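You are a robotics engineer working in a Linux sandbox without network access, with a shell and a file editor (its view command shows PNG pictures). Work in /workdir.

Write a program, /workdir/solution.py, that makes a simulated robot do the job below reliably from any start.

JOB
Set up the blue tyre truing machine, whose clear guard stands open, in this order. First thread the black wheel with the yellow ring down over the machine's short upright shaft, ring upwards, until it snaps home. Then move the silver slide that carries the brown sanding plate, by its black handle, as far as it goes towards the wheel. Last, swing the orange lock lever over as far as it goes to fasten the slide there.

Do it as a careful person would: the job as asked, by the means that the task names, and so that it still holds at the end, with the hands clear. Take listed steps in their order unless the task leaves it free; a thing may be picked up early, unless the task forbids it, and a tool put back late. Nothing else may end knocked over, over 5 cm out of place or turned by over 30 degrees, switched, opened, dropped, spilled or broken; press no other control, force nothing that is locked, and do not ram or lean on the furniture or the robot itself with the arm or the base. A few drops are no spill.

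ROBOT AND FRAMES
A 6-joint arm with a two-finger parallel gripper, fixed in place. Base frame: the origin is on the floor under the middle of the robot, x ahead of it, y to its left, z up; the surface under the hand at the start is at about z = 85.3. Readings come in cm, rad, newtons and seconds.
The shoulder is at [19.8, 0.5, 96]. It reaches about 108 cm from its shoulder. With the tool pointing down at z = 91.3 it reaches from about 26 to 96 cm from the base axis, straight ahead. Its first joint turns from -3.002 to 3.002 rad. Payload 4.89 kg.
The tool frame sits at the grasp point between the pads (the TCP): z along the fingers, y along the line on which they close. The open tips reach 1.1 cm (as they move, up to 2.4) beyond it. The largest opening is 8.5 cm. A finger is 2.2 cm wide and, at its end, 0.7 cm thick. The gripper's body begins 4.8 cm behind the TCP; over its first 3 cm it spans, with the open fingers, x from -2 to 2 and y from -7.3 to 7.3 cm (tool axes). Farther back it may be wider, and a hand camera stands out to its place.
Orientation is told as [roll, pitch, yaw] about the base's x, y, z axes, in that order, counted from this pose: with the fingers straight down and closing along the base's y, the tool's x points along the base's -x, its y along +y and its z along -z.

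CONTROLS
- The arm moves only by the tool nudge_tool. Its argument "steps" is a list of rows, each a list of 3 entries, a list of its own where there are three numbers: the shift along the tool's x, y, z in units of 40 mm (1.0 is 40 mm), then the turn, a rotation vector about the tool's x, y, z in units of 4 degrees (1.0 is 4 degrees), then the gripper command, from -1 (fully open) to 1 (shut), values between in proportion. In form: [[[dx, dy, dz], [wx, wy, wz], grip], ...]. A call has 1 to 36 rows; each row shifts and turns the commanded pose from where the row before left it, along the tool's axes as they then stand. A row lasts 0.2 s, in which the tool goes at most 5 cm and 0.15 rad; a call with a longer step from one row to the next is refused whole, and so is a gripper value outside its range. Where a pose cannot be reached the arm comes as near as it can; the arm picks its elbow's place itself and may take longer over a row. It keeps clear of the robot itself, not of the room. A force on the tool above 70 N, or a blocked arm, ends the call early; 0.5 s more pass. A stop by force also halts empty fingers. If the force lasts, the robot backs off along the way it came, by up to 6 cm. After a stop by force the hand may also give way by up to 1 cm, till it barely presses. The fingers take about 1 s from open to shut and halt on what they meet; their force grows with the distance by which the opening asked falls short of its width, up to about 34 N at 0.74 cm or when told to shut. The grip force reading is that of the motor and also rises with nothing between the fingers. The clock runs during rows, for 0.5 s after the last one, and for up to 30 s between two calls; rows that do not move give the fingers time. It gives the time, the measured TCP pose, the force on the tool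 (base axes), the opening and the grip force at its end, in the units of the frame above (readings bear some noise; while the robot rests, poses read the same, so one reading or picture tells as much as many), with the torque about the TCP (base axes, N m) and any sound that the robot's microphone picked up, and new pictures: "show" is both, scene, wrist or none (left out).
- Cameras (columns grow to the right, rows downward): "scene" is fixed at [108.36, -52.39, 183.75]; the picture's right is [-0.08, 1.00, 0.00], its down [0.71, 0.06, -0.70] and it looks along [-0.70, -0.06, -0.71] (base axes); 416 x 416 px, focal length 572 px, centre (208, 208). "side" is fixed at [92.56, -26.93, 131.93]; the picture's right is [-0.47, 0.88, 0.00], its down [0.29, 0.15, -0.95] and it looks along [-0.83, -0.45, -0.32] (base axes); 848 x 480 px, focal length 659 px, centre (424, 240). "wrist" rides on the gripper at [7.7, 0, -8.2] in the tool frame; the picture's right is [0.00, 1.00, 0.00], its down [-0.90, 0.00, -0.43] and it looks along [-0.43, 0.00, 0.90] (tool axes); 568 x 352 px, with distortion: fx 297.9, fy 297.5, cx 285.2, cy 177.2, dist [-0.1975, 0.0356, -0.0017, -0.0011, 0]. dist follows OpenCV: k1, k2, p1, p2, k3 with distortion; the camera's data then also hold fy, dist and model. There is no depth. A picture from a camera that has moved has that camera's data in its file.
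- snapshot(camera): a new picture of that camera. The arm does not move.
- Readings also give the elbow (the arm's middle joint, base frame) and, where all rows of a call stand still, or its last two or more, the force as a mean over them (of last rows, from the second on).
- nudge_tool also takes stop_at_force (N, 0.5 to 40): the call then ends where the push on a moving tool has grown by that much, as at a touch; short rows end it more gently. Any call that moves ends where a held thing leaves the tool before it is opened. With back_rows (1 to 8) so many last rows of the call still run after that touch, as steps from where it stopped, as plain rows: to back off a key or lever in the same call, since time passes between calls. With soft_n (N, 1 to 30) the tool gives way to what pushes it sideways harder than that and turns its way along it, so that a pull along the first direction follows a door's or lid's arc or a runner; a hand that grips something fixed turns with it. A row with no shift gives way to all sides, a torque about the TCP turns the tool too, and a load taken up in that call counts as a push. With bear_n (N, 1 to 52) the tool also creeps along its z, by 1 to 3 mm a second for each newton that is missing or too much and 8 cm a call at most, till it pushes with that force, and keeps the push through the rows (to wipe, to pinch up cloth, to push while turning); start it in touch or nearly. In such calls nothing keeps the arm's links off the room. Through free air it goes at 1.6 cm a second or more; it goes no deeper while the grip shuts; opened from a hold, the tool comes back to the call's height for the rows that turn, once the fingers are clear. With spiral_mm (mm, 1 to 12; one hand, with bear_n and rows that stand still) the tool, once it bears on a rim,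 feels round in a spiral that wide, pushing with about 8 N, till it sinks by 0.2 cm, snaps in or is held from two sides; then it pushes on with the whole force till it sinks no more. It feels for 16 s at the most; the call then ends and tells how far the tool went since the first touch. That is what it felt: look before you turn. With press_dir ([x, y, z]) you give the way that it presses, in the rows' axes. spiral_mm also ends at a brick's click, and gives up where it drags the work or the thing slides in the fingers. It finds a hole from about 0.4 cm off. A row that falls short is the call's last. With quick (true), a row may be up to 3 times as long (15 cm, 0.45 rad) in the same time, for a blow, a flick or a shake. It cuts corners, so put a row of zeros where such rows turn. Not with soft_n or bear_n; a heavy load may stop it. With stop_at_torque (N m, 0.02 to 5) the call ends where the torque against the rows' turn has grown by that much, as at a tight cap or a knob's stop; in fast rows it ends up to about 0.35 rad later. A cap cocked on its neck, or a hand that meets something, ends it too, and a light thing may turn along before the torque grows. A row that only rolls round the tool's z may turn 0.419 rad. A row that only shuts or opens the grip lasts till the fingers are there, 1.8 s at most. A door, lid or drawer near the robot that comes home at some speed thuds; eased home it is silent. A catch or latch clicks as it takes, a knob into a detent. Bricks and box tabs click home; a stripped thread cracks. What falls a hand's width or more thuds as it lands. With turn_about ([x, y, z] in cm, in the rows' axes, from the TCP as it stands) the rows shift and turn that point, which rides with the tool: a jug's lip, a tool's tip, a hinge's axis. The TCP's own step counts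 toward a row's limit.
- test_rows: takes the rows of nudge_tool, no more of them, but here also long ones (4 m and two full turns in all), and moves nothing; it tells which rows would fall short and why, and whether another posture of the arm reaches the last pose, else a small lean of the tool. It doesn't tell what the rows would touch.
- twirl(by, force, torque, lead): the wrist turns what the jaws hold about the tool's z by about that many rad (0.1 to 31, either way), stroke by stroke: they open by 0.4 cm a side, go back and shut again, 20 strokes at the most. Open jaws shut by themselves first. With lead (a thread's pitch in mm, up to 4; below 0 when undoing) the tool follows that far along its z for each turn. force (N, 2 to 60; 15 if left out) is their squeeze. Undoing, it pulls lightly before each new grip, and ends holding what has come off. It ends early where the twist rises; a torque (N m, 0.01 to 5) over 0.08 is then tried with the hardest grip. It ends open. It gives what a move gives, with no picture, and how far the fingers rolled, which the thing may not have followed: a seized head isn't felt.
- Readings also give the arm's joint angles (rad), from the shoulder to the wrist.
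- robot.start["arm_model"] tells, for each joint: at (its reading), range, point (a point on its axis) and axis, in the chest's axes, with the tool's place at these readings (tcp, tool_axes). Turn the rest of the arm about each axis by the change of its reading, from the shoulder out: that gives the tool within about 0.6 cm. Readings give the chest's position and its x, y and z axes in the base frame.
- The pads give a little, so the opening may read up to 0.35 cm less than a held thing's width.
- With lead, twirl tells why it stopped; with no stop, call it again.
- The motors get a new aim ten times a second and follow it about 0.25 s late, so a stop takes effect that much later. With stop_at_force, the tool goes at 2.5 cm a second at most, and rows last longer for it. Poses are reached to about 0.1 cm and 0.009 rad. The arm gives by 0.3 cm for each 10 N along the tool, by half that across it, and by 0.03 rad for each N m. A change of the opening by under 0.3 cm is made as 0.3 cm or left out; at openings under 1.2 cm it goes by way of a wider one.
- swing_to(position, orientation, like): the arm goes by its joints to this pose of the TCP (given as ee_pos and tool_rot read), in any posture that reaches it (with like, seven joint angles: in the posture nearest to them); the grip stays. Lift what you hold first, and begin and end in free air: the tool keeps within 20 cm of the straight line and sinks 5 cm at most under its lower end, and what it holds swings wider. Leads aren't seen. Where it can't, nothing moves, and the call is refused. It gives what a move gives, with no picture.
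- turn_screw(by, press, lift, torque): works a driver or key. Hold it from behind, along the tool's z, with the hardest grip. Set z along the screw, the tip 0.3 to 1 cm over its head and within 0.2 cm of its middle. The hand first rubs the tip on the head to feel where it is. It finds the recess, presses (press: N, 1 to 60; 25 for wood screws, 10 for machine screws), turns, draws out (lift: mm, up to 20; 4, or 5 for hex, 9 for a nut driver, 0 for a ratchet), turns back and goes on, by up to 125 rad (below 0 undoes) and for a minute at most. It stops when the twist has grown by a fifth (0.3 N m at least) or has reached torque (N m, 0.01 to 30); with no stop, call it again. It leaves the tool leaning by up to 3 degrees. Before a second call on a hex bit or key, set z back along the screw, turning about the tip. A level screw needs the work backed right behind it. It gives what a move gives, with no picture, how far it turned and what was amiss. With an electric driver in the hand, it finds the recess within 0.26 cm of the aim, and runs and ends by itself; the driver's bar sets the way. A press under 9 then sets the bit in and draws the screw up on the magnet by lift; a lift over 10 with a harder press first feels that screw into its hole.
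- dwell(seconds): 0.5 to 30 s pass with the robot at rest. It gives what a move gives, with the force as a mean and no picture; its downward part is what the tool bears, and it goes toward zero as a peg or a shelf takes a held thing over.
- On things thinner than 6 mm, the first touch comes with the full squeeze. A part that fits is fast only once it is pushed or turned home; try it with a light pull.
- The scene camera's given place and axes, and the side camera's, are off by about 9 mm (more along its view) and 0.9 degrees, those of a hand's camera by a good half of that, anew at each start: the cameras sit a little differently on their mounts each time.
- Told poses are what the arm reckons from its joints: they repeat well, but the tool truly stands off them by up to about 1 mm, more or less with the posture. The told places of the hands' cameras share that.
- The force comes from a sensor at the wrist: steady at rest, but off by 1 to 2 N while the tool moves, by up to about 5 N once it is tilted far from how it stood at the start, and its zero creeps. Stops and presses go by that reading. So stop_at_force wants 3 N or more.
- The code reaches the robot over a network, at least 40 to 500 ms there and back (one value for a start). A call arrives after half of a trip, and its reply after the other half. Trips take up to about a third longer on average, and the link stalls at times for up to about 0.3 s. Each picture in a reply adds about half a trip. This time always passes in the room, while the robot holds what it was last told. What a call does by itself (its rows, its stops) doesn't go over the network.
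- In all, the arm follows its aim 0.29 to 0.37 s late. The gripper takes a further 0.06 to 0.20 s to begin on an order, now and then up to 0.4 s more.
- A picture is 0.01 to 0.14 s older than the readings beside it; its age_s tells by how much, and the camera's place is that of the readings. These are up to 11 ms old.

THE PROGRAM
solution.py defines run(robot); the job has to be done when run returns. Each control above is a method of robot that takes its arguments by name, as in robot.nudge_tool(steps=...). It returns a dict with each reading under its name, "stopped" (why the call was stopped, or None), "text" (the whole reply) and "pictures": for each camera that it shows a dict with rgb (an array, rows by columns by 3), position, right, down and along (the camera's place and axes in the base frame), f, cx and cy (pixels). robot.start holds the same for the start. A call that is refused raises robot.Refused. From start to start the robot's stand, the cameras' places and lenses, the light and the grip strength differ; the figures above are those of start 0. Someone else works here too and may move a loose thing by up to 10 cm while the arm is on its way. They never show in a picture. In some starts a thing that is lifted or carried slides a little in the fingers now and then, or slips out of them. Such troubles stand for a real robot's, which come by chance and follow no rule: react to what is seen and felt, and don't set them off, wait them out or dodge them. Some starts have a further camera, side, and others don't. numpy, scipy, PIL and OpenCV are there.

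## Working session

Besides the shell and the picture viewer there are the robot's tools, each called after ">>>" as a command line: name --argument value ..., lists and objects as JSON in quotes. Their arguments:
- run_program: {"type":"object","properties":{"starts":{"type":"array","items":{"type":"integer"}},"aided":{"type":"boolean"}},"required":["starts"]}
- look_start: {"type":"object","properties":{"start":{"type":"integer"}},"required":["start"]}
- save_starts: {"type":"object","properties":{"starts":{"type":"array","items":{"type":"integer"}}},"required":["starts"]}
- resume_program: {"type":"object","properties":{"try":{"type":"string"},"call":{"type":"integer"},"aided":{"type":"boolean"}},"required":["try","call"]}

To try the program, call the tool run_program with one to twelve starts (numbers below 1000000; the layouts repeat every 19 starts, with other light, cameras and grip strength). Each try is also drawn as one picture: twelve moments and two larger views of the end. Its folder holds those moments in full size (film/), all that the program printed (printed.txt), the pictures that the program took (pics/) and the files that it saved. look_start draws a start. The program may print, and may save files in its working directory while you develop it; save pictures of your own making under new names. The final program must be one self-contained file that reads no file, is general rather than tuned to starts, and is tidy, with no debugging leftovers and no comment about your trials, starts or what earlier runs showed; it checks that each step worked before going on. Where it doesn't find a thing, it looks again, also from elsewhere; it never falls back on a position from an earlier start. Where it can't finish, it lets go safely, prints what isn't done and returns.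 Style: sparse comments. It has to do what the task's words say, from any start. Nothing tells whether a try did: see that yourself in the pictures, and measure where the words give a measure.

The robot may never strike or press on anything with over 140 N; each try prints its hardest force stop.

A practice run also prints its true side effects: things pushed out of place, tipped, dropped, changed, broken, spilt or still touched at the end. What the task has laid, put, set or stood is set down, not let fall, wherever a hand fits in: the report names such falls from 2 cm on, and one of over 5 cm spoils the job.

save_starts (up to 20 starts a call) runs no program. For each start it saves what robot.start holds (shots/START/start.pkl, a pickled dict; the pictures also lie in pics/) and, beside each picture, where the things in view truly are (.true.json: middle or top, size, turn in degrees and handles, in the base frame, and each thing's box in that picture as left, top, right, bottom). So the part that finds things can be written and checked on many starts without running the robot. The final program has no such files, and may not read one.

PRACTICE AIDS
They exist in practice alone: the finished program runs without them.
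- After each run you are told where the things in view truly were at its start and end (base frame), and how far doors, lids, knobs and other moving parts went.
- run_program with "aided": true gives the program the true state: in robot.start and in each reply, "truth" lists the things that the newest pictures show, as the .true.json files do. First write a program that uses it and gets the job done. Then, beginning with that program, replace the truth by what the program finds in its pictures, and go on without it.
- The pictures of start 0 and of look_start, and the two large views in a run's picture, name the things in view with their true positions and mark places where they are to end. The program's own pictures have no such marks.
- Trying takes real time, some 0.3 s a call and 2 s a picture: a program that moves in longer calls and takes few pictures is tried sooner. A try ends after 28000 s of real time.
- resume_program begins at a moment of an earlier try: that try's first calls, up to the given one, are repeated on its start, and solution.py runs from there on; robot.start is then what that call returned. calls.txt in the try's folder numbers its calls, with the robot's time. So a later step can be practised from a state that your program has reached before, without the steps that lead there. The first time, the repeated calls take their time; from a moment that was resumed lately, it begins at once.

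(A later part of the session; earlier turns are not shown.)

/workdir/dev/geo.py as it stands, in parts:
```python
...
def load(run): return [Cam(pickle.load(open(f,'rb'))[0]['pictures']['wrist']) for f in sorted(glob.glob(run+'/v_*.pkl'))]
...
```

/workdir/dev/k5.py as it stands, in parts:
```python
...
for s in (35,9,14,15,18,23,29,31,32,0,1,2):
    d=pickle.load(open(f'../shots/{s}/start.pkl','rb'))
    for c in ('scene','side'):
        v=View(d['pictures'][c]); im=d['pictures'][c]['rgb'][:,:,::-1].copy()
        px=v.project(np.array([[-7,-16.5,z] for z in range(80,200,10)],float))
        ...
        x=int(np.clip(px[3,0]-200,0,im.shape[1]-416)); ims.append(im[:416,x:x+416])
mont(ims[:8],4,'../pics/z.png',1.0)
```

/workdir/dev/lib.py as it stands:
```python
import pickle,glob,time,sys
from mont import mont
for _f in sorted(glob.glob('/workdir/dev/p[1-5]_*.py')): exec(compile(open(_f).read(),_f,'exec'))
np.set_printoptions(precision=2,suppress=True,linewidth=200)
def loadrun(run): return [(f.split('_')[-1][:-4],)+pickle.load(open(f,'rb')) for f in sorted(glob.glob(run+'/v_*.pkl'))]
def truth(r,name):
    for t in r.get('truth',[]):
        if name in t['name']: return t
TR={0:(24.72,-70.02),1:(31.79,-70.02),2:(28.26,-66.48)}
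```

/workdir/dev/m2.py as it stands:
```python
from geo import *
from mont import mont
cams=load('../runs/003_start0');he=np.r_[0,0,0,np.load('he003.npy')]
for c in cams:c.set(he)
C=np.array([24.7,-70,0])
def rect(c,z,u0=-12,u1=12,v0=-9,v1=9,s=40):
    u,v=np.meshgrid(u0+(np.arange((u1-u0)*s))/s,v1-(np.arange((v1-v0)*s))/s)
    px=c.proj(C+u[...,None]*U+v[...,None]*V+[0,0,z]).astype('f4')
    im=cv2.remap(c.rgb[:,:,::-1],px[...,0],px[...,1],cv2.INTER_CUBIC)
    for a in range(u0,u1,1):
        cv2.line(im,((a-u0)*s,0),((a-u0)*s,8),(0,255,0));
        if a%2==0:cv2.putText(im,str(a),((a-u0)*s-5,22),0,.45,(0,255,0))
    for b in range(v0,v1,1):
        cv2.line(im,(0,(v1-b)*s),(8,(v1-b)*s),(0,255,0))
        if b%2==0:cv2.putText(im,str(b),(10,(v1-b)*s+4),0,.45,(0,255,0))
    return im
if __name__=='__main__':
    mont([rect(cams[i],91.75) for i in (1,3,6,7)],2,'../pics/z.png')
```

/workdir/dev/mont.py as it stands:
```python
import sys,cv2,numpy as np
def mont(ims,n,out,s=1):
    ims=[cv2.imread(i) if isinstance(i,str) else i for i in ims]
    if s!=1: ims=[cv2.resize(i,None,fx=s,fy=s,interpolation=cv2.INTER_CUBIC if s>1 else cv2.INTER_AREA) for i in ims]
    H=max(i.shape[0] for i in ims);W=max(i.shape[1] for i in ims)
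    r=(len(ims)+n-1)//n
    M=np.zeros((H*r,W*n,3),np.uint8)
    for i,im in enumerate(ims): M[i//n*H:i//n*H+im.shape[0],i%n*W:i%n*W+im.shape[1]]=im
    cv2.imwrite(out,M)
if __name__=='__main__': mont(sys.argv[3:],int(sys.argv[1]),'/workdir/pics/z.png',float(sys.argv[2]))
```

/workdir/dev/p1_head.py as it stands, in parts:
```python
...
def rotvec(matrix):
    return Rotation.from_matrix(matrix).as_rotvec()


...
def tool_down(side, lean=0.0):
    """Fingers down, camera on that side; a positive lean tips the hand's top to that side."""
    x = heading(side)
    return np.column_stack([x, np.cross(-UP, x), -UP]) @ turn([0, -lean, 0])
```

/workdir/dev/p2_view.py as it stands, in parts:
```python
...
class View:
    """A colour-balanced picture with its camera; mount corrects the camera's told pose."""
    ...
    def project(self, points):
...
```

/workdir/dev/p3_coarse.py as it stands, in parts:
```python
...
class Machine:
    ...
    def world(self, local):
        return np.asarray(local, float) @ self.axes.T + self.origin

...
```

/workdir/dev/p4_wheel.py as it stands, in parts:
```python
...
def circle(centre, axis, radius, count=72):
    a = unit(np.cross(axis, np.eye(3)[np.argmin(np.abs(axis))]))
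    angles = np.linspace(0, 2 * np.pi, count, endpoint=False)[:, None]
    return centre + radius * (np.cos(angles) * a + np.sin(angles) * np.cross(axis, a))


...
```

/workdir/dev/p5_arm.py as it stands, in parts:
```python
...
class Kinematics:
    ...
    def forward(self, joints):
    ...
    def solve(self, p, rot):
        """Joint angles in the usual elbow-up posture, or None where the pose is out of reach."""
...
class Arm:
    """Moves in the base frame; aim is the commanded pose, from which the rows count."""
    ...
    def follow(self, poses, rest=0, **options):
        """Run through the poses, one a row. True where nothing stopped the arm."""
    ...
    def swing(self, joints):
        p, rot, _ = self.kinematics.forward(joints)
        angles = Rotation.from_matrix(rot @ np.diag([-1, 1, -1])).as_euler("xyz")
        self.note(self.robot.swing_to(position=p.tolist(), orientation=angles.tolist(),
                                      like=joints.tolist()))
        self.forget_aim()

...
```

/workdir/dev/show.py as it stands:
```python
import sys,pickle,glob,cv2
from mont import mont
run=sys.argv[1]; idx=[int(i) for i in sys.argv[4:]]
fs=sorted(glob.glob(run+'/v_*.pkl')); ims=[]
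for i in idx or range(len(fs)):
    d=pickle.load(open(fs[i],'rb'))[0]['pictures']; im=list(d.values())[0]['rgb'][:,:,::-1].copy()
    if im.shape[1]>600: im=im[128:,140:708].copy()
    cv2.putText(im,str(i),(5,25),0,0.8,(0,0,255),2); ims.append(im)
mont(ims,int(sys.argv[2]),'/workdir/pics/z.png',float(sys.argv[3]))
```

```bash
cd /workdir/dev; cat > u1.py <<'E'
import re
def run(robot):
    np.set_printoptions(precision=2,suppress=True,linewidth=200)
    arm=Arm(robot); K=arm.kinematics
    def test(tag,*qs):
        rows=[];p0,R0=arm.aim,arm.aim_rot;b=arm.joints.copy();Q=[]
        for q,n in qs:
            q=np.array(q,float)
            for s in np.linspace(0,1,n+1)[1:]:
                p,R,_=K.forward(b+s*(q-b));Q.append(b+s*(q-b))
                rows.append([(R0.T@(p-p0)/4).tolist(),(np.degrees(rotvec(R0.T@R))/4).tolist(),-1]);p0,R0=p,R
            b=q
        t=robot.test_rows(steps=rows)['text']
        m=re.search(r'\(row (\d+): ([^;]*)',t)
        print(tag,(m.group(1),m.group(2),Q[int(m.group(1))-1],t.count(',')) if m else t[:80])
    q=arm.joints.copy()
    for q1 in (1.8,2.1,2.47,2.9):
      for q5,q4 in ((1.57,1.7),(2.5,1.7),(1.57,3.2)):
        a=q.copy();a[0]=q1
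        test(f'{q1} {q5} {q4}',(a,5),([q1,-1.0,0,0.25,q4,q5,q[6]],11),([q1,-0.15,0,0.25,q4,q5,q[6]],20))
E
cat p1_head.py p2_view.py p3_coarse.py p4_wheel.py p5_arm.py u1.py > ../solution.py
```

```text
(no output)
```

>>> run_program --starts '[17]' --aided true

```text
start 17: the program ran to its end; ended at 1 s after 12 calls; force stops 0; side effects: truer feed was not taken as far as it goes; truer lock was not taken as far as it goes; picture: runs/011_start17/film.png
truly, at the start (base frame, cm): truer arbor middle [30.1, -71.1, 93.8], turned to 0.0 degrees (shut 0.0, open 360.0); truer feed slide middle [24.2, -65.2, 93.8], slid to 0.0 (shut 0.0, open 2.6); truer feed lock lever middle [24.9, -62.2, 94.2], turned to 0.0 degrees (shut 0.0, open 70.0); tyre warmer plug middle [-6.1, -62.7, 94.2], turned 135.0 degrees; tyre warmer lid middle [19.0, -41.8, 93.4], turned to -0.0 degrees (shut 0.0, open 105.0); tyre warmer cord middle [2.7, -54.7, 86.1]; warmer heat dial middle [22.9, -32.0, 92.5], turned to 0.0 degrees (shut 0.0, open 140.0); tyre warmer middle [21.2, -39.6, 88.9], turned 135.0 degrees
truly, at the end (base frame, cm): truer arbor middle [30.1, -71.1, 93.8], turned to 0.0 degrees (shut 0.0, open 360.0); truer feed slide middle [24.2, -65.2, 93.8], slid to 0.0 (shut 0.0, open 2.6); truer feed lock lever middle [24.9, -62.2, 94.2], turned to 0.0 degrees (shut 0.0, open 70.0); tyre warmer plug middle [-6.1, -62.7, 94.2], turned 135.0 degrees; tyre warmer lid middle [19.0, -41.8, 93.4], turned to -0.0 degrees (shut 0.0, open 105.0); tyre warmer cord middle [2.7, -54.7, 86.1]; warmer heat dial middle [22.9, -32.0, 92.5], turned to 0.0 degrees (shut 0.0, open 140.0); tyre warmer middle [21.2, -39.6, 88.9], turned 135.0 degrees
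truly, parts that move: truer arbor turns from 0 (shut) to 360 (open) degrees: 0 at the start, 0 to 0 on the way, 0 at the end; truer feed slide slides from 0 (shut) to 26 (open) mm: 0 at the start, 0 to 0 on the way, 0 at the end; truer feed lock lever turns from 0 (shut) to 70 (open) degrees: 0 at the start, 0 to 0 on the way, 0 at the end; tyre warmer lid turns from 0 (shut) to 105 (open) degrees: -0 at the start, -0 to -0 on the way, -0 at the end; warmer heat dial turns from 0 (shut) to 140 (open) degrees: 0 at the start, 0 to 0 on the way, 0 at the end
1.8 1.57 1.7 ('30', "the arm would meet the robot's body", array([ 1.8 , -0.4 ,  0.  ,  0.25,  1.7 ,  1.57,  1.65]), 8)
1.8 2.5 1.7 ('30', "the arm would meet the robot's body", array([ 1.8 , -0.4 ,  0.  ,  0.25,  1.7 ,  2.5 ,  1.65]), 6)
1.8 1.57 3.2 ('30', "the arm would meet the robot's body", array([ 1.8 , -0.4 ,  0.  ,  0.25,  3.2 ,  1.57,  1.65]), 6)
2.1 1.57 1.7 ('32', "the arm would meet the robot's body", array([ 2.1 , -0.32,  0.  ,  0.25,  1.7 ,  1.57,  1.65]), 6)
2.1 2.5 1.7 ('32', "the arm would meet the robot's body", array([ 2.1 , -0.32,  0.  ,  0.25,  1.7 ,  2.5 ,  1.65]), 4)
2.1 1.57 3.2 ('33', "the arm would meet the robot's body", array([ 2.1 , -0.28,  0.  ,  0.25,  3.2 ,  1.57,  1.65]), 3)
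2.47 1.57 1.7 ('36', "the arm would meet the robot's body", array([ 2.47, -0.15,  0.  ,  0.25,  1.7 ,  1.57,  1.65]), 0)
2.47 2.5 1.7 ('36', "the arm would meet the robot's body", array([ 2.47, -0.15,  0.  ,  0.25,  1.7 ,  2.5 ,  1.65]), 0)
2.47 1.57 3.2 every row is in reach
2.9 1.57 1.7 every row is in reach
2.9 2.5 1.7 every row is in reach
2.9 1.57 3.2 every row is in reach
```

```bash
cd /workdir/dev; cat > u1.py <<'E'
import re
def run(robot):
    np.set_printoptions(precision=2,suppress=True,linewidth=200)
    arm=Arm(robot); K=arm.kinematics
    def along(q): return 42.5*np.sin(q[1])+39.2*np.sin(q[1]+q[3])+10*np.cos(q[1]+q[3]-q[4])
    def test(*qs):
        rows=[];p0,R0=arm.aim,arm.aim_rot;b=arm.joints.copy();Q=[]
        for q,n in qs:
            q=np.array(q,float)
            for s in np.linspace(0,1,n+1)[1:]:
                p,R,_=K.forward(b+s*(q-b));Q.append(b+s*(q-b))
                rows.append([(R0.T@(p-p0)/4).tolist(),(np.degrees(rotvec(R0.T@R))/4).tolist(),-1]);p0,R0=p,R
            b=q
        try: t=robot.test_rows(steps=rows)['text']
        except robot.Refused as e: return 'ref'
        m=re.search(r'\(row (\d+): ([^;]*)',t)
        if not m: return 'OK'
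        return '%.0f%s'%(along(Q[int(m.group(1))-1]),'' if 'body' in m.group(2) else '?')
    q=arm.joints.copy();q1=2.47
    for q3 in (0.25,1.1,1.8):
      for pitch in (0,-0.8,-1.57,-2.3,-3.1):
        o=f'{q3} {pitch}:'
        for q7 in (-1.5,1.6):
          for q5 in (1.57,2.0,2.5):
            def at(al):
                q2=min(np.linspace(-1.65,0.5,2000),key=lambda x:abs(along([q1,x,0,q3,x+q3-pitch])-al))
                return [q1,q2,0,q3,q2+q3-pitch,q5,q7]
            a=q.copy();a[0]=q1
            o+=' '+test((a,4),(at(-24),10),(at(-12),4),(at(-0.5),18))
          o+=' |'
        print(o)
E
cat p1_head.py p2_view.py p3_coarse.py p4_wheel.py p5_arm.py u1.py > ../solution.py
```

```text
(no output)
```

>>> run_program --starts '[17]' --aided true

```text
start 17: the program ran to its end; ended at 11 s after 90 calls; force stops 0; side effects: truer feed was not taken as far as it goes; truer lock was not taken as far as it goes; picture: runs/012_start17/film.png
truly, at the start (base frame, cm): truer arbor middle [30.1, -71.1, 93.8], turned to 0.0 degrees (shut 0.0, open 360.0); truer feed slide middle [24.2, -65.2, 93.8], slid to 0.0 (shut 0.0, open 2.6); truer feed lock lever middle [24.9, -62.2, 94.2], turned to 0.0 degrees (shut 0.0, open 70.0); tyre warmer plug middle [-6.1, -62.7, 94.2], turned 135.0 degrees; tyre warmer lid middle [19.0, -41.8, 93.4], turned to -0.0 degrees (shut 0.0, open 105.0); tyre warmer cord middle [2.7, -54.7, 86.1]; warmer heat dial middle [22.9, -32.0, 92.5], turned to 0.0 degrees (shut 0.0, open 140.0); tyre warmer middle [21.2, -39.6, 88.9], turned 135.0 degrees
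truly, at the end (base frame, cm): truer arbor middle [30.1, -71.1, 93.8], turned to 0.0 degrees (shut 0.0, open 360.0); truer feed slide middle [24.2, -65.2, 93.8], slid to 0.0 (shut 0.0, open 2.6); truer feed lock lever middle [24.9, -62.2, 94.2], turned to 0.0 degrees (shut 0.0, open 70.0); tyre warmer plug middle [-6.1, -62.7, 94.2], turned 135.0 degrees; tyre warmer lid middle [19.0, -41.8, 93.4], turned to -0.0 degrees (shut 0.0, open 105.0); tyre warmer cord middle [2.7, -54.7, 86.1]; warmer heat dial middle [22.9, -32.0, 92.5], turned to 0.0 degrees (shut 0.0, open 140.0); tyre warmer middle [21.2, -39.6, 88.9], turned 135.0 degrees
truly, parts that move: truer arbor turns from 0 (shut) to 360 (open) degrees: 0 at the start, 0 to 0 on the way, 0 at the end; truer feed slide slides from 0 (shut) to 26 (open) mm: 0 at the start, 0 to 0 on the way, 0 at the end; truer feed lock lever turns from 0 (shut) to 70 (open) degrees: 0 at the start, 0 to 0 on the way, 0 at the end; tyre warmer lid turns from 0 (shut) to 105 (open) degrees: -0 at the start, -0 to -0 on the way, -0 at the end; warmer heat dial turns from 0 (shut) to 140 (open) degrees: 0 at the start, 0 to 0 on the way, 0 at the end
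0.25 0: -11 -35 -35 | -11 -28 -34 |
0.25 -0.8: -18 OK OK | -18 OK OK |
0.25 -1.57: -2 -2 -2 | -2 -2 -2 |
0.25 -2.3: -8 -8 -8 | -8 -8 -8 |
0.25 -3.1: -11 -11 -11 | -11 -11 -11 |
1.1 0: -11 -8 -34 | -11 -8 -32 |
1.1 -0.8: -24 OK OK | -24 -21 OK |
1.1 -1.57: -28 -8 -8 | -27 -8 -8 |
1.1 -2.3: -30 -15 -15 | -28 -15 -15 |
1.1 -3.1: -32 -8 -7 | -8 -8 -7 |
1.8 0: -9 -9 -34 | -9 -9 -31 |
1.8 -0.8: -12 -11 -12 | -12 -11 -12 |
1.8 -1.57: -25 -12 -12 | -25 -25 -12 |
1.8 -2.3: -28 -28 -15 | -28 -27 -15 |
1.8 -3.1: -30 -30 -18 | -30 -18 -18 |
```

```bash
cd /workdir/dev; cat > u1.py <<'E'
import re
def run(robot):
    np.set_printoptions(precision=2,suppress=True,linewidth=200)
    arm=Arm(robot); K=arm.kinematics
    def nud(q):
        q=np.array(q,float)
        b=arm.joints.copy(); n=int(np.abs(q-b).sum()/0.12+np.abs(q-b)[:4].max()/0.1)+1
        arm.follow([K.forward(b+s*(q-b))[:2] for s in np.linspace(0,1,n+1)[1:]],rest=1)
        print('nudge',q,arm.joints,arm.p,K.forward(arm.joints)[0],arm.stopped,arm.force)
    def test(*qs):
        rows=[];p0,R0=arm.aim,arm.aim_rot;b=arm.joints.copy();Q=[]
        for q,n in qs:
            q=np.array(q,float)
            for s in np.linspace(0,1,n+1)[1:]:
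                p,R,_=K.forward(b+s*(q-b));Q.append(b+s*(q-b))
                rows.append([(R0.T@(p-p0)/4).tolist(),(np.degrees(rotvec(R0.T@R))/4).tolist(),-1]);p0,R0=p,R
            b=q
        try: t=robot.test_rows(steps=rows)['text']
        except robot.Refused as e: return 'ref'
        m=re.search(r'\(row (\d+): ([^;]*)',t)
        if not m: return 'OK'
        return '%s %s %s'%(Q[int(m.group(1))-1],m.group(2)[-12:],t.split('(')[0].count(','))
    q=arm.joints.copy();q7=q[6]
    q[0]=2.85;nud(q)
    nud([2.85,-0.5,0,0.4,2.0,1.57,q7])
    nud([2.85,-0.2,0,0.4,3.0,1.57,q7])
    for q3 in (0.05,0.1,0.15,0.2,0.3):
      for al in (-0.04,0,0.04):
        q2=-0.48*q3+al
        print(q3,al,test(([2.85,q2,0,q3,3.0,1.57,q7],8),([2.0,q2,0,q3,3.0,1.57,q7],24)))
    robot.snapshot(camera='wrist')
E
cat p1_head.py p2_view.py p3_coarse.py p4_wheel.py p5_arm.py u1.py > ../solution.py
```

```text
(no output)
```

>>> run_program --starts '[17]' --aided true

```text
start 17: the program ran to its end; ended at 20 s after 20 calls; force stops 0; side effects: truer feed was not taken as far as it goes; truer lock was not taken as far as it goes; picture: runs/013_start17/film.png
truly, at the start (base frame, cm): truer arbor middle [30.1, -71.1, 93.8], turned to 0.0 degrees (shut 0.0, open 360.0); truer feed slide middle [24.2, -65.2, 93.8], slid to 0.0 (shut 0.0, open 2.6); truer feed lock lever middle [24.9, -62.2, 94.2], turned to 0.0 degrees (shut 0.0, open 70.0); tyre warmer plug middle [-6.1, -62.7, 94.2], turned 135.0 degrees; tyre warmer lid middle [19.0, -41.8, 93.4], turned to -0.0 degrees (shut 0.0, open 105.0); tyre warmer cord middle [2.7, -54.7, 86.1]; warmer heat dial middle [22.9, -32.0, 92.5], turned to 0.0 degrees (shut 0.0, open 140.0); tyre warmer middle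 [21.2, -39.6, 88.9], turned 135.0 degrees
truly, at the end (base frame, cm): truer arbor middle [30.1, -71.1, 93.8], turned to 0.0 degrees (shut 0.0, open 360.0); truer feed slide middle [24.2, -65.2, 93.8], slid to 0.0 (shut 0.0, open 2.6); truer feed lock lever middle [24.9, -62.2, 94.2], turned to 0.0 degrees (shut 0.0, open 70.0)
truly, parts that move: truer arbor turns from 0 (shut) to 360 (open) degrees: 0 at the start, 0 to 0 on the way, 0 at the end; truer feed slide slides from 0 (shut) to 26 (open) mm: 0 at the start, 0 to 0 on the way, 0 at the end; truer feed lock lever turns from 0 (shut) to 70 (open) degrees: 0 at the start, 0 to 0 on the way, 0 at the end; tyre warmer lid turns from 0 (shut) to 105 (open) degrees: -0 at the start, -0 to -0 on the way, -0 at the end; warmer heat dial turns from 0 (shut) to 140 (open) degrees: 0 at the start, 0 to 0 on the way, 0 at the end
nudge [ 2.85 -1.25  0.    1.06 -0.19  1.57  1.65] [ 2.85 -1.24  0.    1.06 -0.19  1.57  1.65] [ 38.13 -23.56 123.93] [ 38.12 -23.58 123.96] None [ 0.1 -0.5  0. ]
nudge [ 2.85 -0.5   0.    0.4   2.    1.57  1.65] [ 2.85 -0.5   0.    0.41  2.    1.57  1.65] [ 10.2  -15.15 193.14] [ 10.1  -15.13 193.12] None [-1.7 -4.5 -1.3]
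nudge [ 2.85 -0.2   0.    0.4   3.    1.57  1.65] [ 2.85 -0.2   0.    0.4   3.    1.57  1.64] [  3.92 -13.31 202.23] [  4.01 -13.33 202.22] None [-2.3 -5.2 -1.2]
0.05 -0.04 [ 2.57 -0.06  0.    0.05  3.    1.57  1.65] robot's body 16
0.05 0 [ 2.64 -0.02  0.    0.05  3.    1.57  1.65] robot's body 18
0.05 0.04 [2.74 0.02 0.   0.05 3.   1.57 1.65] robot's body 21
0.1 -0.04 [ 2.53 -0.09  0.    0.1   3.    1.57  1.65] robot's body 15
0.1 0 [ 2.6  -0.05  0.    0.1   3.    1.57  1.65] robot's body 17
0.1 0.04 [ 2.71 -0.01  0.    0.1   3.    1.57  1.65] robot's body 20
0.15 -0.04 [ 2.5  -0.11  0.    0.15  3.    1.57  1.65] robot's body 14
0.15 0 [ 2.57 -0.07  0.    0.15  3.    1.57  1.65] robot's body 16
0.15 0.04 [ 2.64 -0.03  0.    0.15  3.    1.57  1.65] robot's body 18
0.2 -0.04 [ 2.42 -0.14  0.    0.2   3.    1.57  1.65] robot's body 12
0.2 0 [ 2.53 -0.1   0.    0.2   3.    1.57  1.65] robot's body 15
0.2 0.04 [ 2.6  -0.06  0.    0.2   3.    1.57  1.65] robot's body 17
0.3 -0.04 [ 2.32 -0.18  0.    0.3   3.    1.57  1.65] robot's body 9
0.3 0 [ 2.42 -0.14  0.    0.3   3.    1.57  1.65] robot's body 12
0.3 0.04 [ 2.5  -0.1   0.    0.3   3.    1.57  1.65] robot's body 14
```

```bash
cd /workdir/dev; cat > k7.py <<'E'
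from lib import *
ims=[]
for s,c in ((17,'side'),(35,'scene'),(17,'wrist'),(14,'side')):
    d=pickle.load(open(f'../shots/{s}/start.pkl','rb'))
    m=Machine([28.3,-66.5,91.8],-np.pi/4)
    v=View(d['pictures'][c]); im=d['pictures'][c]['rgb'][:,:,::-1].copy()
    sc=1.5 if c!='side' else 1
    im=cv2.resize(im,None,fx=sc,fy=sc)
    for x in range(-60,-241,-20):
        for z in (-91.8,10):
            p=v.project(m.world([x,-28,z]))*sc
            if abs(p).max()<2000: cv2.circle(im,tuple(int(a) for a in p),2,(0,0,255),-1); cv2.putText(im,str(-x),(int(p[0])-8,int(p[1])-6),0,0.35,(0,0,255))
    o=np.zeros((624,852,3),np.uint8);o[:im.shape[0],:im.shape[1]]=im;ims.append(o)
mont(ims,2,'../pics/z.png',1.0)
E
python3 k7.py
```

```text
(no output)
```

View /workdir/pics/z.png

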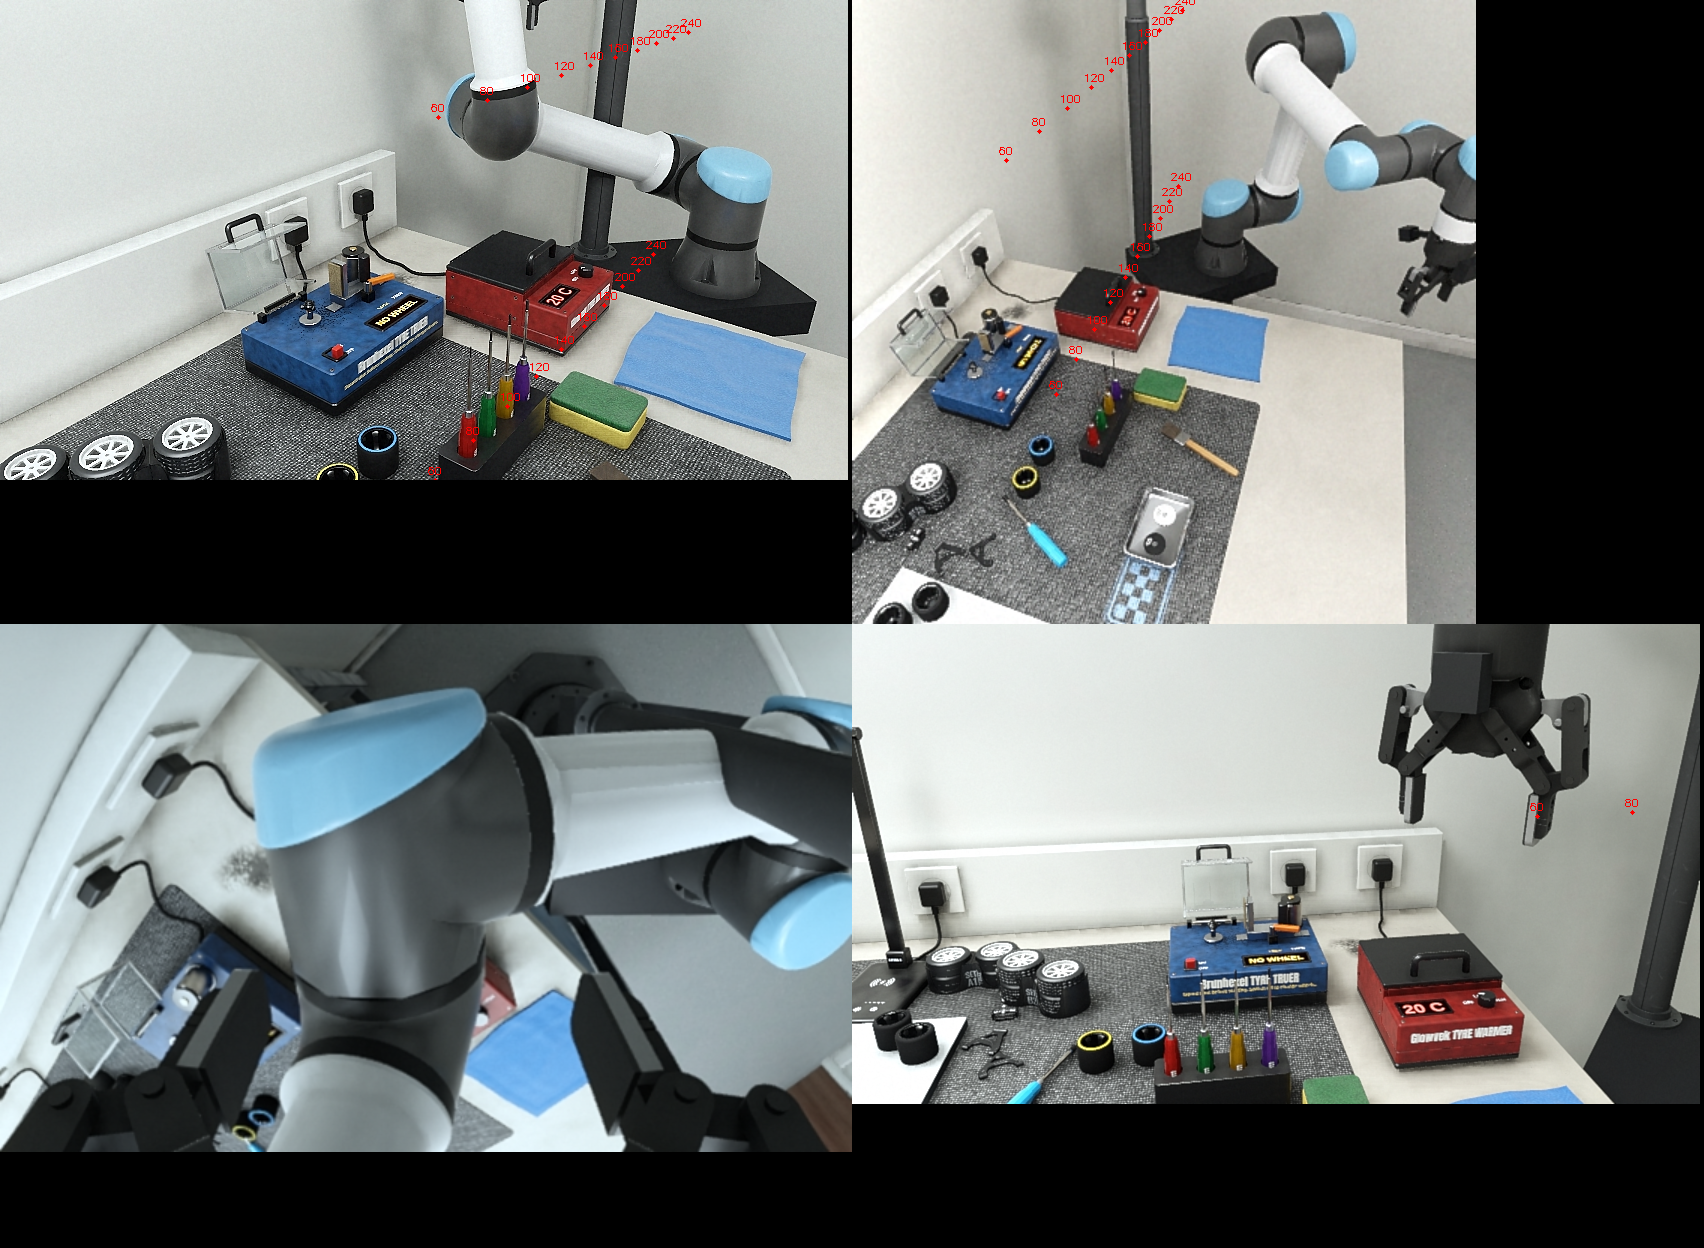

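```bash
cd /workdir/dev; cat > u1.py <<'E'
def run(robot):
    np.set_printoptions(precision=2,suppress=True,linewidth=200)
    arm=Arm(robot); K=arm.kinematics
    def sw(q,tag):
        try:
            arm.swing(np.array(q,float)); print(tag,'ok',arm.joints,arm.p,arm.stopped,arm.reply['time_s']); return True
        except robot.Refused as e:
            print(tag,'refused',K.forward(np.array(q))[0]); return False
    def nud(q):
        q=np.array(q,float)
        b=arm.joints.copy(); n=int(np.abs(q-b).sum()/0.12+np.abs(q-b)[:4].max()/0.1)+1
        arm.follow([K.forward(b+s*(q-b))[:2] for s in np.linspace(0,1,n+1)[1:]],rest=1)
        print('nudge',q,arm.joints,arm.p,arm.stopped,arm.force)
    q=arm.joints.copy(); q[0]=0.3;q[6]=0.3
    nud(q)
    up=np.array([0.3,0.0,0,1.2,1.2,np.pi/2,0.3])
    for s in (0.33,0.66,1):
        sw(q+s*(up-q),'s')
    g=K.solve(np.array([30,-50,120.]),tool_down(np.pi/4))
    for s in (0.5,1): sw(up+s*(g-up),'g')
E
cat p1_head.py p2_view.py p3_coarse.py p4_wheel.py p5_arm.py u1.py > ../solution.py
```

```text
(no output)
```

>>> run_program --starts '[17]' --aided true

```text
start 17: the program ran to its end; ended at 17 s after 7 calls; force stops 0; side effects: truer feed was not taken as far as it goes; truer lock was not taken as far as it goes; picture: runs/014_start17/film.png
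truly, at the start (base frame, cm): truer arbor middle [30.1, -71.1, 93.8], turned to 0.0 degrees (shut 0.0, open 360.0); truer feed slide middle [24.2, -65.2, 93.8], slid to 0.0 (shut 0.0, open 2.6); truer feed lock lever middle [24.9, -62.2, 94.2], turned to 0.0 degrees (shut 0.0, open 70.0); tyre warmer plug middle [-6.1, -62.7, 94.2], turned 135.0 degrees; tyre warmer lid middle [19.0, -41.8, 93.4], turned to -0.0 degrees (shut 0.0, open 105.0); tyre warmer cord middle [2.7, -54.7, 86.1]; warmer heat dial middle [22.9, -32.0, 92.5], turned to 0.0 degrees (shut 0.0, open 140.0); tyre warmer middle [21.2, -39.6, 88.9], turned 135.0 degrees
truly, at the end (base frame, cm): truer arbor middle [30.1, -71.1, 93.8], turned to 0.0 degrees (shut 0.0, open 360.0); truer feed slide middle [24.2, -65.2, 93.8], slid to 0.0 (shut 0.0, open 2.6); truer feed lock lever middle [24.9, -62.2, 94.2], turned to 0.0 degrees (shut 0.0, open 70.0); tyre warmer lid middle [19.0, -41.8, 93.4], turned to -0.0 degrees (shut 0.0, open 105.0); sprung abrasive plate middle [26.7, -67.7, 95.8], slid to -0.0 (shut 0.0, open 0.3); warmer heat dial middle [22.9, -32.0, 92.5], turned to 0.0 degrees (shut 0.0, open 140.0); truer power switch middle [38.2, -67.9, 92.4], slid to 0.0 (shut 0.0, open 1.0); hex driver middle [46.0, -48.2, 93.8], turned 135.0 degrees; tyre warmer middle [21.2, -39.6, 88.9], turned 135.0 degrees; tyre truer middle [28.3, -66.5, 90.9], turned 135.0 degrees; hex driver middle [48.6, -50.7, 93.8], turned 135.0 degrees; hex driver middle [51.1, -53.2, 93.8], turned 135.0 degrees; truer guard middle [22.5, -78.2, 96.5], turned to 105.0 degrees (shut 0.0, open 105.0); driver stand middle [49.9, -52.0, 87.6], turned 135.0 degrees; sponge middle [46.0, -38.9, 86.9]; hex driver middle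 [53.7, -55.8, 93.8], turned 135.0 degrees
truly, parts that move: truer arbor turns from 0 (shut) to 360 (open) degrees: 0 at the start, 0 to 0 on the way, 0 at the end; truer feed slide slides from 0 (shut) to 26 (open) mm: 0 at the start, 0 to 0 on the way, 0 at the end; truer feed lock lever turns from 0 (shut) to 70 (open) degrees: 0 at the start, 0 to 0 on the way, 0 at the end; tyre warmer lid turns from 0 (shut) to 105 (open) degrees: -0 at the start, -0 to -0 on the way, -0 at the end; warmer heat dial turns from 0 (shut) to 140 (open) degrees: 0 at the start, 0 to 0 on the way, 0 at the end; sprung abrasive plate slides from 0 (shut) to 3 (open) mm: -0 at the start, -0 to -0 on the way, -0 at the end; truer power switch slides from 0 (shut) to 10 (open) mm: 0 at the start, 0 to 0 on the way, 0 at the end; truer guard turns from 0 (shut) to 105 (open) degrees: 105 at the start, 105 to 105 on the way, 105 at the end
nudge [ 0.3  -1.25  0.    1.06 -0.19  1.57  0.3 ] [ 0.3  -1.25  0.    1.06 -0.19  1.57  0.3 ] [-33.96   1.59 123.83] None [ 0.34 -0.4   0.16]
s ok [ 0.3  -0.83  0.    1.11  0.27  1.57  0.3 ] [ -8.49   9.52 138.07] None 10.3
s ok [ 0.3  -0.42  0.    1.15  0.72  1.57  0.3 ] [ 19.85  18.33 139.78] None 11.8
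s ok [0.3  0.01 0.   1.19 1.19 1.57 0.3 ] [ 46.49  26.58 128.45] None 13.2
g ok [-0.53  0.06  0.    1.24  1.3   1.57  0.65] [ 56.24 -14.17 124.37] None 15.2
g ok [-1.37  0.12  0.    1.3   1.42  1.57  0.99] [ 29.96 -50.02 120.  ] None 17.2
```

```bash
cd /workdir; cut -c1-200 runs/005_start0/printed.txt | head -70; cat dev/m3.py; ls runs/005_start0; python3 dev/show.py runs/005_start0 3 0.9
```

```text
36.5 [26.56, -74.57, 96.95] [0.004, -0.005, -2.353] F [2.1, 3.2, 24.9] T [0.16, -0.04, 0.01] w 4.29 33.5 None
39.3 [26.56, -74.57, 96.96] [0.004, -0.005, -2.353] F [-0.2, -0.2, 0.4] T [0.06, -0.04, 0.01] w 5.47 0.0 None
40.9 [26.39, -74.63, 101.65] [-0.002, 0.0, -2.353] F [0.0, 0.4, -0.5] T [-0.03, -0.01, -0.01] w 5.47 0.1 None
43.0 [19.03, -67.2, 103.02] [-0.005, 0.005, -2.361] F [0.1, 0.0, -0.4] T [0.04, 0.01, -0.01] w 3.01 0.0 None
46.4 [19.12, -67.15, 97.38] [0.0, 0.0, -2.361] F [-0.3, 0.2, -0.1] T [0.01, -0.03, 0.02] w 3.01 0.0 None
48.5 [19.11, -67.16, 97.39] [0.0, 0.0, -2.351] F [0.1, 0.1, 0.8] T [0.18, 0.04, -0.02] w 1.6 33.5 None
50.5 [19.78, -67.85, 97.37] [-0.002, 0.002, -2.358] F [-0.2, 3.0, 0.3] T [0.07, -0.03, 0.1] w 1.6 34.0 None
[('truer feed slide', 0.95), ('truer feed lock lever', 0.0), ('sprung abrasive plate', -0.0)] ['mean force: [-0.74, 3.3, 0.8]']
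52.2 [20.39, -68.45, 97.38] [0.0, 0.002, -2.36] F [0.4, 4.1, 0.1] T [0.16, -0.05, 0.0] w 1.6 33.6 None
[('truer feed slide', 1.83), ('truer feed lock lever', 0.0), ('sprung abrasive plate', -0.0)] ['mean force: [0.6, 4.06, -0.15]']
53.9 [20.76, -68.84, 97.39] [0.0, 0.002, -2.36] F [2.5, 5.0, -0.4] T [0.14, -0.08, -0.02] w 1.6 33.7 None
[('truer feed slide', 2.35), ('truer feed lock lever', 0.0), ('sprung abrasive plate', -0.0)] ['mean force: [2.46, 5.86, -0.46]']
55.7 [20.8, -68.89, 97.39] [0.003, 0.004, -2.353] F [2.9, 7.1, -0.3] T [0.04, -0.06, -0.11] w 1.6 33.7 None
[('truer feed slide', 2.43), ('truer feed lock lever', 0.0), ('sprung abrasive plate', -0.0)] ['mean force: [2.77, 6.61, -0.51]']
57.4 [20.94, -69.02, 97.38] [0.002, 0.0, -2.353] F [1.5, 10.2, -0.5] T [0.06, -0.27, 0.0] w 1.6 33.9 None
[('truer feed slide', 2.6), ('truer feed lock lever', 0.0), ('sprung abrasive plate', 0.06)] ['mean force: [1.61, 9.74, -0.23]']
59.2 [20.95, -69.03, 97.38] [-0.004, 0.002, -2.355] F [-1.7, 17.0, 0.1] T [0.12, -0.16, -0.03] w 1.6 34.1 None
[('truer feed slide', 2.6), ('truer feed lock lever', 0.0), ('sprung abrasive plate', 0.06)] ['mean force: [-1.72, 16.55, -0.24]']
61.0 [20.87, -69.29, 97.36] [-0.01, -0.004, -2.355] F [-11.0, 19.0, -1.0] T [0.1, 0.1, -0.01] w 1.6 33.7 None
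[('truer feed slide', 2.6), ('truer feed lock lever', 0.0), ('sprung abrasive plate', 0.06)] ['mean force: [-11.0, 19.48, -0.64]']
63.7 [20.87, -69.38, 97.36] [-0.01, -0.004, -2.355] F [-0.4, 0.9, 0.1] T [-0.11, -0.04, -0.02] w 2.62 0.1 None
[('truer feed slide', 2.6), ('truer feed lock lever', 0.0), ('sprung abrasive plate', 0.06)] ['mean force: [-0.34, 0.89, -0.12]']
65.3 [21.31, -69.73, 103.53] [0.009, -0.009, -2.364] F [-0.2, 0.2, -0.9] T [0.0, -0.02, 0.0] w 2.62 0.0 None
[('truer feed slide', 2.6), ('truer feed lock lever', 0.0), ('sprung abrasive plate', 0.06)] []
68.8 [20.64, -64.16, 101.99] [0.004, -0.003, -1.131] F [-0.3, -0.2, -0.4] T [0.04, -0.05, 0.0] w 2.24 0.1 None
72.3 [20.56, -64.18, 95.94] [0.004, -0.002, -1.133] F [0.0, 0.6, 0.1] T [-0.05, 0.0, 0.01] w 2.24 0.1 None
74.5 [20.57, -64.18, 95.95] [-0.003, 0.0, -1.133] F [0.1, 0.4, 0.3] T [-0.02, 0.0, 0.01] w 1.31 0.1 None
[('truer feed slide', 2.6), ('truer feed lock lever', 0.0), ('sprung abrasive plate', 0.06)] ['mean force: [-0.1, 0.36, 0.2]']
76.4 [21.11, -64.05, 96.03] [0.005, -0.003, -1.313] F [-1.0, -0.6, -0.1] T [0.05, -0.1, -0.02] w 1.34 0.1 None
[('truer feed slide', 2.59), ('truer feed lock lever', 10.0), ('sprung abrasive plate', 0.06)] ['mean force: [-1.35, -0.1, -0.18]']
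78.4 [21.86, -63.86, 96.05] [-0.004, 0.0, -1.571] F [-0.8, 0.0, -0.3] T [-0.02, 0.03, 0.01] w 1.34 0.7 None
[('truer feed slide', 2.59), ('truer feed lock lever', 23.5), ('sprung abrasive plate', 0.05)] ['mean force: [-1.18, -0.13, -0.22]']
80.5 [22.67, -64.03, 95.96] [0.002, 0.002, -1.831] F [-1.3, 0.3, -0.1] T [-0.07, -0.09, -0.01] w 1.34 0.7 None
[('truer feed slide', 2.59), ('truer feed lock lever', 38.2), ('sprung abrasive plate', 0.05)] ['mean force: [-1.46, -0.01, -0.1]']
82.7 [23.43, -64.37, 96.0] [0.0, 0.004, -2.096] F [-0.9, 0.9, 0.3] T [0.05, -0.03, 0.0] w 1.34 0.6 None
[('truer feed slide', 2.59), ('truer feed lock lever', 52.6), ('sprung abrasive plate', 0.05)] ['mean force: [-1.21, 0.88, -0.21]']
84.6 [23.81, -64.58, 95.98] [0.0, 0.004, -2.269] F [-1.6, 1.5, -0.4] T [-0.05, -0.13, 0.01] w 1.34 0.3 None
[('truer feed slide', 2.59), ('truer feed lock lever', 60.4), ('sprung abrasive plate', 0.05)] ['mean force: [-1.55, 1.17, -0.03]']
86.4 [24.0, -64.78, 95.99] [-0.002, -0.009, -2.353] F [-1.2, 0.8, 0.2] T [0.0, -0.03, 0.01] w 1.34 0.9 None
[('truer feed slide', 2.59), ('truer feed lock lever', 65.2), ('sprung abrasive plate', 0.05)] ['mean force: [-1.14, 1.06, -0.11]']
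88.1 [24.18, -64.97, 95.98] [0.003, -0.002, -2.429] F [-0.6, 0.4, -0.7] T [-0.05, -0.06, 0.01] w 1.34 0.5 None
[('truer feed slide', 2.59), ('truer feed lock lever', 70.0), ('sprung abrasive plate', 0.05)] ['mean force: [-1.2, 0.69, -0.38]']
89.8 [24.16, -65.02, 95.99] [-0.009, 0.003, -2.494] F [-3.3, 2.5, 0.0] T [0.05, 0.04, 0.02] w 1.41 2.0 None
[('truer feed slide', 2.59), ('truer feed lock lever', 70.0), ('sprung abrasive plate', 0.05)] ['mean force: [-3.61, 2.62, -0.14]']
91.6 [24.17, -65.08, 96.0] [-0.009, 0.002, -2.559] F [-9.9, 10.8, 0.9] T [0.15, 0.14, 0.11] w 1.57 7.1 None
[('truer feed slide', 2.59), ('truer feed lock lever', 70.0), ('sprung abrasive plate', 0.05)] ['mean force: [-9.66, 10.51, 1.05]']
93.3 [24.44, -65.15, 95.99] [-0.008, 0.0, -2.635] F [-13.0, 20.2, 1.8] T [0.35, 0.18, 0.15] w 1.6 11.4 None
[('truer feed slide', 2.59), ('truer feed lock lever', 70.0), ('sprung abrasive plate', 0.05)] ['mean force: [-13.98, 19.76, 1.93]']
96.5 [24.37, -64.99, 95.99] [-0.016, 0.0, -2.636] F [-0.6, 0.3, -0.1] T [0.0, -0.11, -0.01] w 2.62 0.1 None
[('truer feed slide', 2.59), ('truer feed lock lever', 70.0), ('sprung abrasive plate', 0.05)] ['mean force: [-0.33, 0.06, -0.14]']
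98.2 [24.76, -65.53, 103.05] [0.016, 0.003, -2.642] F [-0.2, 0.1, -1.0] T [0.01, -0.04, -0.02] w 2.62 0.1 None
[('truer feed slide', 2.59), ('truer feed lock lever', 70.0), ('sprung abrasive plate', 0.05)] []
from m2 import *
cs=[cams[i] for i in (1,3,6,7)]
D=dict(screw=[(96,86),(94,86),(96,86),(94,86)],screw2=[(919,86),(919,86),(919,86),(918,86)],flange=[(691,466),(687,467),(695,467),(693,464)],spigot=[(716,515),(698,530),(755,535),(734,507)],handle=[(210,570),(92,603),(245,615),(254,554)],pivot=[(326,411),(278,420),(344,424),(342,405)],tip=[(160,350),(105,357),(176,365),(181,349)],back=[(456,600),(347,632),(533,655),(505,574)],switch=[(843,142),(839,140),(860,145),(852,140)],
 pin=[(671,515),(648,528),(699,535),(686,508)],slidecorner=[(190,427),(163,431),(199,434),(202,422)],railL=[(102,430),(97,431),(103,432),(102,430)],railR=[(547,497),(544,497),(549,498),(548,496)],hingeR=[(842,678),(834,691),(854,690),(841,674)])
for k,v in D.items():
    px=[c.proj(C+(-12+x/40)*U+(9-y/40)*V+[0,0,91.75]) for c,(x,y) in zip(cs,v)]
    X=tri(cs,px);print(k,np.round([(X-C)@U-.69,(X-C)@V+.43,X[2]-91.75],2),np.round([np.linalg.norm(c.proj(X)-p) for c,p in zip(cs,px)],1))
calls.txt
film
film.png
pics
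printed.txt
solution.py
v_00_wrist.pkl
v_01_wrist.pkl
v_02_wrist.pkl
v_03_wrist.pkl
v_04_side.pkl
v_05_wrist.pkl
v_06_wrist.pkl
v_07_wrist.pkl
v_08_wrist.pkl
v_09_side.pkl
v_10_wrist.pkl
v_11_wrist.pkl
v_12_side.pkl
```

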